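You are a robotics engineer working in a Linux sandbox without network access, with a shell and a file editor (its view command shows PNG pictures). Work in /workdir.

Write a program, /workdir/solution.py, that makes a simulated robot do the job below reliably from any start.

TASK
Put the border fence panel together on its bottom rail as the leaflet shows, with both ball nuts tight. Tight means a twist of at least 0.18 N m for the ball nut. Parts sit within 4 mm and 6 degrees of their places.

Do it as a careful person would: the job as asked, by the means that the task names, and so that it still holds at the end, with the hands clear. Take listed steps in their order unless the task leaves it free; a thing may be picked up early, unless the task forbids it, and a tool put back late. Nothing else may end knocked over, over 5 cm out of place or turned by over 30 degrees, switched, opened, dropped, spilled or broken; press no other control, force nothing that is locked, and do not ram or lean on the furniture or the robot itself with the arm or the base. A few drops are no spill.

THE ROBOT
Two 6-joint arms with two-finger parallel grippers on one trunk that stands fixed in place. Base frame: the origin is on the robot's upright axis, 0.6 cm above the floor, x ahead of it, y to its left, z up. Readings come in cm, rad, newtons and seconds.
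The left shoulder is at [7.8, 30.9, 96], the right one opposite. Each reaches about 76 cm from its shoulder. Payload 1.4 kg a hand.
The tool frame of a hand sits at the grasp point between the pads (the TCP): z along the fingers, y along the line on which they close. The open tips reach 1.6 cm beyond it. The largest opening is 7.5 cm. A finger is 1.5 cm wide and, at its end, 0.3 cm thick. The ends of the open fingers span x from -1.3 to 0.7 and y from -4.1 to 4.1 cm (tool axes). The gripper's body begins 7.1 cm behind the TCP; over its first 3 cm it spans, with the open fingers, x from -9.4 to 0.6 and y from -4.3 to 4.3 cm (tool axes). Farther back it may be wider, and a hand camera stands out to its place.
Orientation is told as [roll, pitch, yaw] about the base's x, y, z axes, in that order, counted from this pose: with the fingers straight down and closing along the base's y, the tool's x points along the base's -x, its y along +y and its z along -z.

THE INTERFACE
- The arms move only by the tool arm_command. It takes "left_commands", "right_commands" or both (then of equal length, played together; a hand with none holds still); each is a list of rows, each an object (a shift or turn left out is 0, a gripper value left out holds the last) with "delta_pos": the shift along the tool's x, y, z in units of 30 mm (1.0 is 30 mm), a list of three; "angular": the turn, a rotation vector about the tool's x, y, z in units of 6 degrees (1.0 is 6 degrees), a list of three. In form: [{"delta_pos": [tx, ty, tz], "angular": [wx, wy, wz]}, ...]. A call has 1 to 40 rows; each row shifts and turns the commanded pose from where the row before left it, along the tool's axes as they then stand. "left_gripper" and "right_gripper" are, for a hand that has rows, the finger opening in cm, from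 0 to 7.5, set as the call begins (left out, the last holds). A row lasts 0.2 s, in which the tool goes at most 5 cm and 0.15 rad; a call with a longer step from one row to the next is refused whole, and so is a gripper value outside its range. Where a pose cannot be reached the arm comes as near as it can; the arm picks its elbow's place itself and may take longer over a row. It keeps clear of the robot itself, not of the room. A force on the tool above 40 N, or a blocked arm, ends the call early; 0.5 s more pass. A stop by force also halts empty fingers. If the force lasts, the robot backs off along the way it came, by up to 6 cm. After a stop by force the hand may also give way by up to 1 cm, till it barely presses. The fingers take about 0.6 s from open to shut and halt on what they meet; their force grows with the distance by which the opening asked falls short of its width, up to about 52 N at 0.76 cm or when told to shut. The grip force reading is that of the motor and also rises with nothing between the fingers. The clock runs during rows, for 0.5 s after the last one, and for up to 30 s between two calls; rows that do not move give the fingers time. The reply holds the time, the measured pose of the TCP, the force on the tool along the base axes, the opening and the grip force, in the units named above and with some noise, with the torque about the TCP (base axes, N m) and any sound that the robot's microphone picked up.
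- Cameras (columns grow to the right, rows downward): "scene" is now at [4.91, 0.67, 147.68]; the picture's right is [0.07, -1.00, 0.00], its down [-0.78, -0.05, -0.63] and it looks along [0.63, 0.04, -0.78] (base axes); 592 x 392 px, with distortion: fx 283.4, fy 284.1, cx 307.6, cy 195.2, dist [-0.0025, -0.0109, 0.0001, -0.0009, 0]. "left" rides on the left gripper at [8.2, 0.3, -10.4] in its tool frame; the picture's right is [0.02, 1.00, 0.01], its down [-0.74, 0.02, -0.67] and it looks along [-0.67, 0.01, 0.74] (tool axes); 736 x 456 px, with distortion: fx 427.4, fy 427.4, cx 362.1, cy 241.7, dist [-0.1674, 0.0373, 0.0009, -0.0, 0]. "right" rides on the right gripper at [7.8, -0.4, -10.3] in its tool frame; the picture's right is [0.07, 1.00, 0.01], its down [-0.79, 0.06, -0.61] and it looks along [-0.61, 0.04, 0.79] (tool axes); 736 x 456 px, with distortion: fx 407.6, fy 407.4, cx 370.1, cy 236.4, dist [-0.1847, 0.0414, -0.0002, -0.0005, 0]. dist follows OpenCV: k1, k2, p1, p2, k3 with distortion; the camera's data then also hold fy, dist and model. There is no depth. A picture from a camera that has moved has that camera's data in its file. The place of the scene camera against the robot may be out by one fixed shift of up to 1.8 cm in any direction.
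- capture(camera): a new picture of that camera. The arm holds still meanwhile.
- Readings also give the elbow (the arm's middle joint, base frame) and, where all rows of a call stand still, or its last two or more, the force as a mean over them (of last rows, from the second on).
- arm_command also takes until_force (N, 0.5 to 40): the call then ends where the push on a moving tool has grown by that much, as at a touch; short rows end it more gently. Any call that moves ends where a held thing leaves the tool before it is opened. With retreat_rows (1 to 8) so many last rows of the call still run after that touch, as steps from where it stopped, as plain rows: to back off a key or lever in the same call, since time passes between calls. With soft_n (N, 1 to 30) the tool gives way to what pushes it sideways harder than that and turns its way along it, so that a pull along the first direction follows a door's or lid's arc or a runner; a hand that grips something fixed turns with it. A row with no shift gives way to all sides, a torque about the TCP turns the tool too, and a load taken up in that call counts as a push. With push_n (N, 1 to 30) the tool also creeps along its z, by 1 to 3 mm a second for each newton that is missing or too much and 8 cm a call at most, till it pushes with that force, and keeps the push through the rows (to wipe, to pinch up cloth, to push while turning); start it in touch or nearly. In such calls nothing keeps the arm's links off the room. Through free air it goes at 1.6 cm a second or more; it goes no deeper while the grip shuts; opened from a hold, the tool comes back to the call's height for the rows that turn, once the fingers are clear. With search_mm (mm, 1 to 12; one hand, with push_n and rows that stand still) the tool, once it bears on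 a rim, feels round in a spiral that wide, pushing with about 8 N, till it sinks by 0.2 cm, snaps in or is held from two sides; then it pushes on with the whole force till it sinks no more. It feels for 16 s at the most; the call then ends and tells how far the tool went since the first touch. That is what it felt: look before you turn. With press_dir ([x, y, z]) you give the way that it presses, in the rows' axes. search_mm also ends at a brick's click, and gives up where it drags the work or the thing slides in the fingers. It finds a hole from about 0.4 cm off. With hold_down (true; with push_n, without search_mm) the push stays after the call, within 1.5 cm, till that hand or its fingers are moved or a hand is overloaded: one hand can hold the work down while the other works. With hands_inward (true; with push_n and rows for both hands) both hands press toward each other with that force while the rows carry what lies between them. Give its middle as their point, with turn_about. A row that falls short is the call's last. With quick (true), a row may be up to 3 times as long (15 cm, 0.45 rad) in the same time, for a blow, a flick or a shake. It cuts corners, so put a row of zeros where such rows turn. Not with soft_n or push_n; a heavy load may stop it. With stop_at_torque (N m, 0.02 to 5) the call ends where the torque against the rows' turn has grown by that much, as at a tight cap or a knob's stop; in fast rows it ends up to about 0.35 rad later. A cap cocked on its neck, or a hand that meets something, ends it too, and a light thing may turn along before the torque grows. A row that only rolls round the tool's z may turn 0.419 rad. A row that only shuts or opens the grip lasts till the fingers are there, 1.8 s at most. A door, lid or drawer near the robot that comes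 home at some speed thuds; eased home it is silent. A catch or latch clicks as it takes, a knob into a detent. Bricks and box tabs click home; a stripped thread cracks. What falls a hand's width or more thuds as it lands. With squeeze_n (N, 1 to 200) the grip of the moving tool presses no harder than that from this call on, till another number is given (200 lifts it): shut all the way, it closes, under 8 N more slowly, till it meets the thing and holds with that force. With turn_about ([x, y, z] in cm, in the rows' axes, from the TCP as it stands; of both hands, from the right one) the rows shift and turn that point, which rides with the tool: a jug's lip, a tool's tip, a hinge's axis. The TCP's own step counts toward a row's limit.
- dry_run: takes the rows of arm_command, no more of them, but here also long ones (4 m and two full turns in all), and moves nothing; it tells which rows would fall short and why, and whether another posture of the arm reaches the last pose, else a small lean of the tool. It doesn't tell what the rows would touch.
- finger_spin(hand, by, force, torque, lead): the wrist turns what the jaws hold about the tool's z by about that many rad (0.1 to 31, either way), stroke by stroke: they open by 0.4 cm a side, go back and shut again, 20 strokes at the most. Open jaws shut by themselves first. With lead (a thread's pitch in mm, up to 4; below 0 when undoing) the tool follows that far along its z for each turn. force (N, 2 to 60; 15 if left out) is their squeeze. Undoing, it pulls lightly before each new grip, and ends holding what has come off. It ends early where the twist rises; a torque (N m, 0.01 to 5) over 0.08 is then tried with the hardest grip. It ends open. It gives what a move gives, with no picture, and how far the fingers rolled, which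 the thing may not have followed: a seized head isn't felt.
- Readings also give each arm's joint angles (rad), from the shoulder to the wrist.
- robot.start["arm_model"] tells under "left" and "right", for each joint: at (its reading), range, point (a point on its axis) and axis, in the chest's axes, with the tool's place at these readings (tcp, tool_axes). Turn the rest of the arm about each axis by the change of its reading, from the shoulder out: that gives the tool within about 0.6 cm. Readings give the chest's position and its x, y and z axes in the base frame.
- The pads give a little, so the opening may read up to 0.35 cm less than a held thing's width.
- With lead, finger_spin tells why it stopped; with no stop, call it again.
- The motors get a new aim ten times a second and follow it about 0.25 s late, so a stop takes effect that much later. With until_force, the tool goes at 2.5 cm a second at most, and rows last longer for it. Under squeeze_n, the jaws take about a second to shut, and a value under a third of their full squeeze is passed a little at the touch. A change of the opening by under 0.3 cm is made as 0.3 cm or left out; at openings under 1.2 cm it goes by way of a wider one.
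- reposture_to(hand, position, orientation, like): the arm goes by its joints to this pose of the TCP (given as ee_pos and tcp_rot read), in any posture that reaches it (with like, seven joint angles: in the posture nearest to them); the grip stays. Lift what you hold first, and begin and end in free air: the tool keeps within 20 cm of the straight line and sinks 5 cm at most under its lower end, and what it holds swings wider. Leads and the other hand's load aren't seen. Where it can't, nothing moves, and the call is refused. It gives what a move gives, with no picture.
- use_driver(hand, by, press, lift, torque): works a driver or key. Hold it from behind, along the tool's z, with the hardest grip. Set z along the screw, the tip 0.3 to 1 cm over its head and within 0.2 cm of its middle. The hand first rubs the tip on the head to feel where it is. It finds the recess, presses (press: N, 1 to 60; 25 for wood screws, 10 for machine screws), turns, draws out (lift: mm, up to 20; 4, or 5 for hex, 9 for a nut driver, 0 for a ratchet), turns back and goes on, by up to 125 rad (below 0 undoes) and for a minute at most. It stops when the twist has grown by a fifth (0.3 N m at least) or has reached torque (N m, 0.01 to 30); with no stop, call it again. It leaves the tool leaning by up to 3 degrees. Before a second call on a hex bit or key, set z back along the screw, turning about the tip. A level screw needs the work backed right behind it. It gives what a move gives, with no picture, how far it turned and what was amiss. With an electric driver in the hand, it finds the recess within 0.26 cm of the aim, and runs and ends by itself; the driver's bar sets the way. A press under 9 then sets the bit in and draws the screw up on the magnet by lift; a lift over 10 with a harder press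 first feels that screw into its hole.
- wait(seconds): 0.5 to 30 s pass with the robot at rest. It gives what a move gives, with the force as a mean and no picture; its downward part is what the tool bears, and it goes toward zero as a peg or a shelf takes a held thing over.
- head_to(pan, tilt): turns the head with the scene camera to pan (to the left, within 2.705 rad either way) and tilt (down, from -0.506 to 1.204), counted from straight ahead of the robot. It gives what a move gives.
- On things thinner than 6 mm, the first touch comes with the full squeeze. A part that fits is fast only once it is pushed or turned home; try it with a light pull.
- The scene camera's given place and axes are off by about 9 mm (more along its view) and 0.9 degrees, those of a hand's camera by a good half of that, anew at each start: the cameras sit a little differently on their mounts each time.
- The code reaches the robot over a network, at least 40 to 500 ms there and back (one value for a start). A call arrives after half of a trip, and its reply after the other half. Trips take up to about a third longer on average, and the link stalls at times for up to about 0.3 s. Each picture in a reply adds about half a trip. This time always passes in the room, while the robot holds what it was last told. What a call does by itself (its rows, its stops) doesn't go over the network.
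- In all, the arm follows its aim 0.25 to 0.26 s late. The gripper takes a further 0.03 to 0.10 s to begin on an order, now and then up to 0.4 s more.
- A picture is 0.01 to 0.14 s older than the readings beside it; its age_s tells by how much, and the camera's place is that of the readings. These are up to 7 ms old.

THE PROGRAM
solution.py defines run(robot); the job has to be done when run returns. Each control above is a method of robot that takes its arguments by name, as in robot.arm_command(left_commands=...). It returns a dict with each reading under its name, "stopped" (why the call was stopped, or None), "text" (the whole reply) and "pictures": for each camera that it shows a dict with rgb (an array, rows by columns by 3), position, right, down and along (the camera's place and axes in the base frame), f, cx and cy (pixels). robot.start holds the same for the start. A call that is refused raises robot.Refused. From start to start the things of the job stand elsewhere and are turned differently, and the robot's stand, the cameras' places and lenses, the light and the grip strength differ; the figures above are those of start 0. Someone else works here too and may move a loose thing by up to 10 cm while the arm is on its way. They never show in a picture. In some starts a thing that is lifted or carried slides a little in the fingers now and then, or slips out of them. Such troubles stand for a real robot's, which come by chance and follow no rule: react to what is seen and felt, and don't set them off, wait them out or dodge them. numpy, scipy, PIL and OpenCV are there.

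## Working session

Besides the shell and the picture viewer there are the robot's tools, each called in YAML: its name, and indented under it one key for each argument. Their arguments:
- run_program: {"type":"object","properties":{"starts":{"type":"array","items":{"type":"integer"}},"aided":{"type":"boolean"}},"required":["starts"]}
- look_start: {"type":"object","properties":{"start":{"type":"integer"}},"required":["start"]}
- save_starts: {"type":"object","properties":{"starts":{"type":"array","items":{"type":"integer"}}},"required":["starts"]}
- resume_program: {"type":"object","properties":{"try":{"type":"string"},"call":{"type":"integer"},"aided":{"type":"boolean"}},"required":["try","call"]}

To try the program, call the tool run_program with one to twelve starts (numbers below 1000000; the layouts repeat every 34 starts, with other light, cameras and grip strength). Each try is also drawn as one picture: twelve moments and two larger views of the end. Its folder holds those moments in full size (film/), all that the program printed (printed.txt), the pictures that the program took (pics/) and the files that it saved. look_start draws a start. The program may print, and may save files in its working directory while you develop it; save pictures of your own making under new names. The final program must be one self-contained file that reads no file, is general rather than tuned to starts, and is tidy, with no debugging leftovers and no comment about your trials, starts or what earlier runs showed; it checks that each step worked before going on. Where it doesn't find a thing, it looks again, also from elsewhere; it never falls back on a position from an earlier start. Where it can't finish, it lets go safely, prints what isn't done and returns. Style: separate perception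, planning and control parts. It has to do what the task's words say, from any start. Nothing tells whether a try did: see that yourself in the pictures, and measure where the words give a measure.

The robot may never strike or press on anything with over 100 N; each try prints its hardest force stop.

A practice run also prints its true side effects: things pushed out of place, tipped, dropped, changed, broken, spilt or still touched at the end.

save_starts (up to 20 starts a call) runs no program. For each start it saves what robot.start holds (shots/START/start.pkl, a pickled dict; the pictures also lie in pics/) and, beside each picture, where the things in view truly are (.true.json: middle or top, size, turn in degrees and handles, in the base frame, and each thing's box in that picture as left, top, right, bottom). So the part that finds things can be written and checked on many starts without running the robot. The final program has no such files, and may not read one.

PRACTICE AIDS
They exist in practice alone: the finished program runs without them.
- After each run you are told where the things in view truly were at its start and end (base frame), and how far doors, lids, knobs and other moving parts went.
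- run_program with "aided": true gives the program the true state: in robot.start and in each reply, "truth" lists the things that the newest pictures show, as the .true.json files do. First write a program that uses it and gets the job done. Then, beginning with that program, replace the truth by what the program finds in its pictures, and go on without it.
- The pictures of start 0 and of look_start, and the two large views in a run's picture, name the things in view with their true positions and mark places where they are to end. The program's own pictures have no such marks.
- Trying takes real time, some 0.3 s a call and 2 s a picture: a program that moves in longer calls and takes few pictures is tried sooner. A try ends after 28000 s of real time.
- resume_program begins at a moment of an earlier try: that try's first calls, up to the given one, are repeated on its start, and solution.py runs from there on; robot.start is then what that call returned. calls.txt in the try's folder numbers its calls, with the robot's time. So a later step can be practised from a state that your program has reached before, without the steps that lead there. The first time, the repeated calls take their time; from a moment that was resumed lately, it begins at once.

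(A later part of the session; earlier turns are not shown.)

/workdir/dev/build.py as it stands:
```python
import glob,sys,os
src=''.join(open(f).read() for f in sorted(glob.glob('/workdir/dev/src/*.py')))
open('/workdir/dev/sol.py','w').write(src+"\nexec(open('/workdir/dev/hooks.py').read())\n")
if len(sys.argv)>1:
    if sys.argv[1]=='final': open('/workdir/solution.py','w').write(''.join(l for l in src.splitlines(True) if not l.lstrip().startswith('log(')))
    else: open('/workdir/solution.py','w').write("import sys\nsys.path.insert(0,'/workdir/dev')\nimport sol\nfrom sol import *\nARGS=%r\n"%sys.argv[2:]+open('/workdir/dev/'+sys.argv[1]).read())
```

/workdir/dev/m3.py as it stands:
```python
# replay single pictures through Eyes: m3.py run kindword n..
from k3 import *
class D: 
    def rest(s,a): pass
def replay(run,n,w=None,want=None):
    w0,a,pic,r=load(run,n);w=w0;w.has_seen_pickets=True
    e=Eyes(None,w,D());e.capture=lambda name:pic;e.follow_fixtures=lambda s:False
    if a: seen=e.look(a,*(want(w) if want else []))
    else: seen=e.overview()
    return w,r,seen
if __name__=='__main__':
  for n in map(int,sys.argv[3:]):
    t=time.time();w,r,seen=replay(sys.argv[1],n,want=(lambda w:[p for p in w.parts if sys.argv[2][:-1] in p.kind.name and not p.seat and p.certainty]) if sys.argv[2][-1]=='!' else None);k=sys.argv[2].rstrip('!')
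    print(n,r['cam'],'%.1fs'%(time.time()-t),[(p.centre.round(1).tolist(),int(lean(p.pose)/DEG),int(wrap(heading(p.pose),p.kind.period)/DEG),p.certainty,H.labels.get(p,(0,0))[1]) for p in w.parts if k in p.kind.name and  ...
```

View /workdir/tmp/a.png

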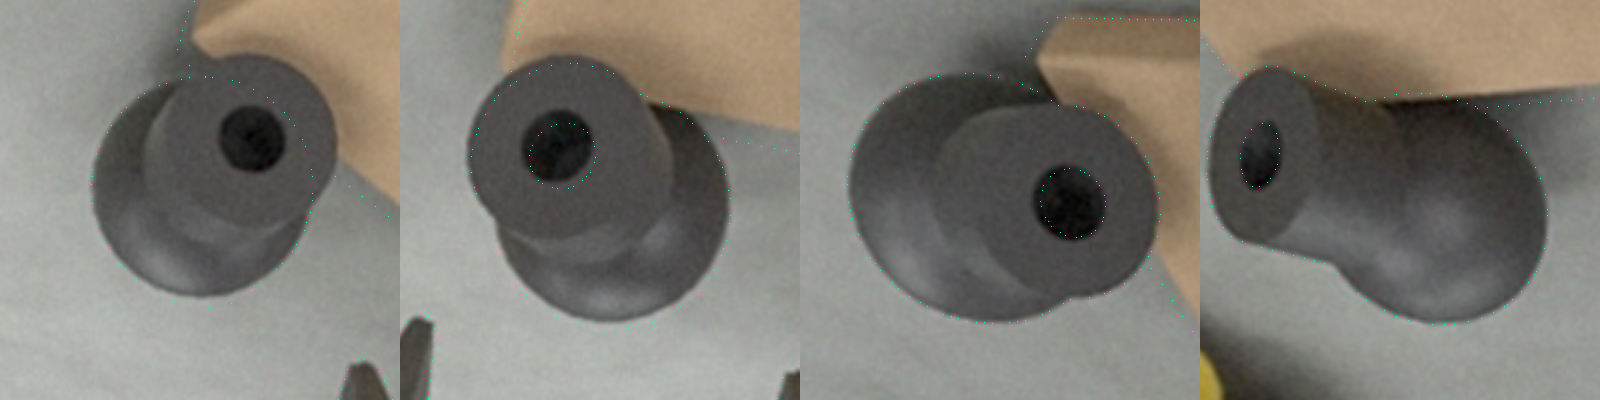

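```bash
cd /workdir/dev; export OMP_NUM_THREADS=1; grep -n "def nut_shape" -A8 src/10_model.py;  grep -n "def finial_shape" -A8 src/10_model.py; grep -n "def hole" -A12 src/10_model.py
```

```text
328:def nut_shape():
329-    angles = np.linspace(-0.9, 1.5, 16)
330-    ball = zip(BALL_HEIGHT + BALL_RADIUS * np.sin(angles), BALL_RADIUS * np.cos(angles))
331-    shape = Shape().solid([(0, 1.1), (1.35, 1.1)], sides=28).hole(0, 0.4, -1, sides=12)
332-    return shape.solid(ball, sides=28).finish()
333-
334-
335-def finial_shape():
336-    collar = [(2.45, 0.42), (2.8, 0.8), (3.05, 0.45)]
335:def finial_shape():
336-    collar = [(2.45, 0.42), (2.8, 0.8), (3.05, 0.45)]
337-    bud = [(3.1, 0.45), (3.5, 0.94), (3.8, 1.07), (4.2, 1.1), (4.6, 0.95), (5.2, 0.7), (6.0, 0.22)]
338-    return Shape().solid([(0, 1.0), (2.0, 1.0)]).solid(collar, sides=16).solid(bud, sides=24).finish()
339-
340-
341-def board_shape(reach=(13.2, 13.8, 13.2, 13.8), is_rack=False):
342-    """A board that reaches so far toward +x, +y, -x and -y. The rack has two blocks in which the
343-    bars stand, the pickets' toward +y. Its depth varies, so of its board only the sides are fitted."""
237:    def hole(self, z, half, facing=1, **section):
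238-        """Adds the rim of a hole in the solid added last."""
239-        rim = ring(z, half, **section)
240-        following = np.roll(rim, -1, axis=0)
241-        outward = unit(rim + following - 2 * rim.mean(axis=0))
242-        self._add_edges(rim, following, np.tile(facing * UP, (len(rim), 1)), outward, True)
243-        return self
244-
245-    def _spread_inside(self, count):
246-        """Points well inside the solids that lie far from each other."""
247-        random, pool = np.random.default_rng(0), []
248-        for solid in self.solids:
249-            ends = solid[random.integers(len(solid), size=(2, 200))]
```

```bash
cd /workdir/dev; export OMP_NUM_THREADS=1; for r in 0.43 0.46 0.49; do sed -i -E "s/\.hole\(0, [0-9.]+, -1, sides=12\)/.hole(0, $r, -1, sides=12)/" src/10_model.py; python3 build.py; echo $r; python3 m3.py 044_start9 'nut!' 117 122 127 129 132; done; grep -n "\.hole(0, " src/10_model.py
```

```text
0.43
117 right 5.5s [([63.7, -37.4, 75.3], 109, 0, 1, '0.92/9')] []
122 right 0.2s [([63.7, -37.3, 75.1], 109, 6, 2, '0.72/5')] []
127 right 0.3s [([63.7, -37.4, 75.1], 108, 2, 2, '0.79/4')] []
129 right 0.2s [([63.7, -37.3, 75.1], 107, 2, 2, '0.73/1')] []
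132 right 0.2s [([63.7, -37.4, 75.1], 108, 2, 2, '0.79/3')] []
0.46
117 right 5.3s [([63.8, -37.3, 75.2], 108, 0, 1, '0.97/3')] []
122 right 0.2s [([63.7, -37.3, 75.1], 109, 6, 2, '0.72/5')] []
127 right 0.3s [([63.7, -37.4, 75.1], 108, 2, 2, '0.79/4')] []
129 right 0.2s [([63.7, -37.3, 75.1], 107, 2, 2, '0.73/1')] []
132 right 0.2s [([63.7, -37.4, 75.1], 108, 2, 2, '0.79/3')] []
0.49
117 right 5.4s [([64.6, -36.6, 74.9], 74, 4, 1, '0.71/3')] []
122 right 0.2s [([63.7, -37.3, 75.1], 109, 6, 2, '0.72/5')] []
127 right 0.3s [([63.7, -37.4, 75.1], 108, 2, 2, '0.79/4')] []
129 right 0.2s [([63.7, -37.3, 75.1], 107, 2, 2, '0.73/1')] []
132 right 0.2s [([63.7, -37.4, 75.1], 108, 2, 2, '0.79/3')] []
305:    return shape.hole(SHOE_HEIGHT, 0.65).hole(0, 0.65, -1).finish()
331:    shape = Shape().solid([(0, 1.1), (1.35, 1.1)], sides=28).hole(0, 0.49, -1, sides=12)
```

```bash
cd /workdir/dev; wc -l src/*; grep -n "0.49" src/10_model.py
```

```text
   456 src/10_model.py
   270 src/20_outline.py
   526 src/30_belief.py
   397 src/40_finder.py
   154 src/50_plan.py
   397 src/52_moves.py
    92 src/53_order.py
   153 src/55_views.py
   207 src/60_driver.py
   101 src/65_eyes.py
   372 src/70_skills.py
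   205 src/80_job.py
  3330 total
331:    shape = Shape().solid([(0, 1.1), (1.35, 1.1)], sides=28).hole(0, 0.49, -1, sides=12)
412:    (-2.0, -3.95, 0.67, 0.20, 1.0), (-0.9, -2.65, 0.65, 0.06, 0.65), (0.3, -1.55, 0.63, 0.0, 0.495),
```

```bash
cd /workdir/dev; cat src/80_job.py; cat build.py
```

```text
# =============================================================================
# Control: the job
# =============================================================================

MOST_SETBACKS_IN_ALL = 40


class Job:
    def __init__(self, robot):
        self.robot, self.world = robot, World()
        self.part, self.bound_for = None, ()
        self.setbacks, self.idle_steps, self.may_skip = 0, 0, False

    def start_afresh(self):
        """Forgets all but what the arms were last told."""
        start, former, self.world = self.robot.start, self.world.arms, World()
        for name in SIDES:
            arm = self.world.arms[name] = Arm(self.world, name, start, start["pictures"][name])
            arm.command = former.get(name, arm).command
        self.driver = Driver(self.robot, self.world)
        self.eyes = Eyes(self.robot, self.world, self.driver)
        self.hands = Hands(self.world, self.driver, self.eyes)
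        self.driver.call("wait", seconds=0.5)

    def get_bearings(self):
        """Draws the arms in and aside, and finds the fixtures, turning the head if it must."""
        for arm in self.world.arms.values():
            drawn_in = np.r_[arm.joints[0], PARKED[1:]]
            self.driver.follow(arm, np.r_[np.linspace(arm.joints, drawn_in, 8), np.linspace(drawn_in, parked(arm), 14)])
        self.driver.call("wait", seconds=0.5)
        pan, tilt = self.robot.start["head pan, tilt"]
        for aside in (0.3, -0.3, 0):
            scene = self.eyes.overview()
            if not self.world.missing(*FIXTURES):
                return scene
            self.driver.call("head_to", pan=pan + aside, tilt=tilt)
            self.world.head = None
        raise Setback("the bottom rail, the boards and the leaflet are not all to be seen")

    def calibrate(self, arm):
        """Learns the errors of an arm and its camera from views of the rail and of its own fingers."""
        world = self.world
        self.hands.park(world.other(arm))
        self.eyes.glance(arm, arm)
        for distances in ((28, 38), (20, 30), (18, 28)):
            last = unit(arm.camera.pose[:3, 3] - world.rail.centre)
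            views = views_of_part(world, arm, world.rail, distances, lambda way: (way @ last < 0.88) & (way[:, 2] > 0.55))
            if self.hands.go_to_any(arm, views):
                self.eyes.glance(arm, world.rail, arm)

    def search(self, scene, most_views):
        """Looks round with the hands, and in between with the head, till the kit is complete."""
        world = self.world
        search, vain_views = Search(world, scene, world.clue), 0
        for _ in range(most_views):
            if not world.missing(*LOOSE_KINDS):
                break
            vain_views += not world.unsure
            if vain_views % 5 == 2 or len(world.of_kind(*BARS)) < 6 and vain_views < 2:
                self.overlook()
                vain_views += 1
            arm, views = search.next_views()
            if self.hands.go_to_any(arm, views):
                self.eyes.look(arm)
                search.note_view(arm)
            else:
                self.hands.park(world.other(arm))
        world.clue = None

    def overlook(self):
        for arm in self.world.arms.values():
            self.hands.park(arm)
        return self.eyes.overview()

    def has_rail_moved(self):
        before = self.world.rail.centre
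        self.overlook()
        return norm(self.world.rail.centre - before) > 0.5

    def prepare(self):
        self.start_afresh()
        scene = self.get_bearings()
        for arm in self.world.arms.values():
            self.calibrate(arm)
        if self.has_rail_moved():
            raise Setback("the bottom rail was moved while the arms took their bearings from it")
        self.attempt(functools.partial(self.search, scene, 25))
        return True

    def recover(self):
        """After a setback: lets an empty hand open, and takes the hands up from the work.
        If a hand has missed the bottom rail, either that or the hand is not where it was thought to be."""
        part = self.world.load
        if part and self.hands.has_load(part.parent):
            self.driver.glide(part.parent, shift(z=2) @ part.parent.pose)
        elif part:
            self.world.lose(part)
            self.driver.grip(part.parent, part.kind.width + 1.5)
            self.driver.glide(part.parent, standoff(part.kind, part.parent.pose))
        arm, self.eyes.puzzled_arm = self.eyes.puzzled_arm, None
        if arm and not self.has_rail_moved():
            arm.foot.loosen(FOOT_SPREAD)
            self.calibrate(arm)

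    def take_stock(self):
        """Looks for what has been moved or lost, and notes what has been found in its seat."""
        world = self.world
        self.eyes.overview()
        if world.clue is not None:
            self.search(self.overlook(), 12)
        for part, seat in itertools.product(world.parts, open_seats(world)):
            if part.is_loose and part.kind is seat.kind and part.certainty == SURE and seat.misfit(part) < 0.8:
                part.seat = seat
                part.ride_on(world.rail)

    def look_again(self):
        """With no move in sight: searches for what is missing, and has a new look at what is wanted next."""
        world = self.world
        self.search(self.overlook(), 15)
        for part in world.of_kind(*(seat.kind for seat in ready_steps(world)[0])):
            if part.is_loose and part in world.parts:
                self.hands.inspect(part, world.nearest_arm(part.centre), anew=True)

    def carry_out(self, move):
        log('MOVE' + ' SHOVE' * move.is_shove, move.part.kind.name, move.arm.name, move.part.centre, 'cost %.1f' % move.cost, 'hold', move.hold[:3, 3], 'tilt %.0f' % (np.arccos(-move.hold[2, 2]) / DEG), 'open %.1f' % move.opening, move.target.seat.x if move.target.seat else move.target.pose[:3, 3])
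        self.part, self.bound_for = move.part, move.seats
        move.part.setbacks += 0.25 * (not move.target.seat)
        if move.part.is_held:
            self.hands.put(move)
        elif move.is_shove:
            self.hands.shove(move)
        else:
            self.hands.pick(move)

    def step(self):
        """Does what is due next. Tells whether anything is left that can be done."""
        world, self.part = self.world, None
        if world.load:
            move = seat_or_put_aside(world, self.bound_for * (world.load.setbacks < MOST_SETBACKS), world.load)
        else:
            self.take_stock()
            self.part = next(iter(slack_nuts(world)), None)
            if self.part and self.part.setbacks < MOST_SETBACKS:
                self.hands.tighten(self.part)
                return True
            if not open_seats(world):
                return not self.passes_inspection()
            self.may_skip |= self.idle_steps > 1
            move = next_move(world, self.may_skip)
        self.idle_steps = 0 if move else self.idle_steps + 1
        if move:
            self.carry_out(move)
        elif not world.load:
            self.look_again()
        return self.idle_steps < 4

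    def passes_inspection(self):
        """Looks at the finished panel with both hands. Tells whether every part is still in its seat."""
        for arm in self.world.arms.values():
            self.hands.park(self.world.other(arm))
            if self.hands.go_to_any(arm, views_of_part(self.world, arm, self.world.of_kind(TOP_RAIL)[0], (26, 40))):
                self.eyes.look(arm)
        return not open_seats(self.world)

    def attempt(self, action):
        """Gives what the action gives, or None after a setback, from which it recovers."""
        try:
            return action()
        except (Setback, ValueError) as setback:
            print(f"Setback: {setback}.")
            log('SETBACK', setback if isinstance(setback, Setback) else __import__('traceback').format_exc())
            self.setbacks += 1
            if self.part:
                self.part.setbacks += 1
            with contextlib.suppress(Setback, ValueError):
                self.recover()
        return None

    def work(self):
        if any(self.attempt(self.prepare) for _ in range(3)):
            while self.setbacks < MOST_SETBACKS_IN_ALL and self.attempt(self.step) is not False:
                pass

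    def stand_clear(self):
        """Puts down what is still held, and takes the arms away."""
        if self.world.load:
            self.attempt(functools.partial(self.hands.give_up_load, self.world.load.parent))
        for arm in 2 * list(self.world.arms.values()):
            self.attempt(functools.partial(self.hands.park, arm))

    def report(self):
        undone = [f"the {seat.kind.name} at {seat.x:+.0f} cm is not in place" for seat in open_seats(self.world)]
        undone += [f"the ball nut at {nut.seat.x:+.0f} cm is not tight" for nut in slack_nuts(self.world)]
        print(f"Not done: {'; '.join(undone)}." if undone else "The panel is together and both ball nuts are tight.")


def run(robot):
    job = Job(robot)
    try:
        job.work()
    finally:
        job.stand_clear()
        job.report()
import glob,sys,os
src=''.join(open(f).read() for f in sorted(glob.glob('/workdir/dev/src/*.py')))
open('/workdir/dev/sol.py','w').write(src+"\nexec(open('/workdir/dev/hooks.py').read())\n")
if len(sys.argv)>1:
    if sys.argv[1]=='final': open('/workdir/solution.py','w').write(''.join(l for l in src.splitlines(True) if not l.lstrip().startswith('log(')))
    else: open('/workdir/solution.py','w').write("import sys\nsys.path.insert(0,'/workdir/dev')\nimport sol\nfrom sol import *\nARGS=%r\n"%sys.argv[2:]+open('/workdir/dev/'+sys.argv[1]).read())
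```

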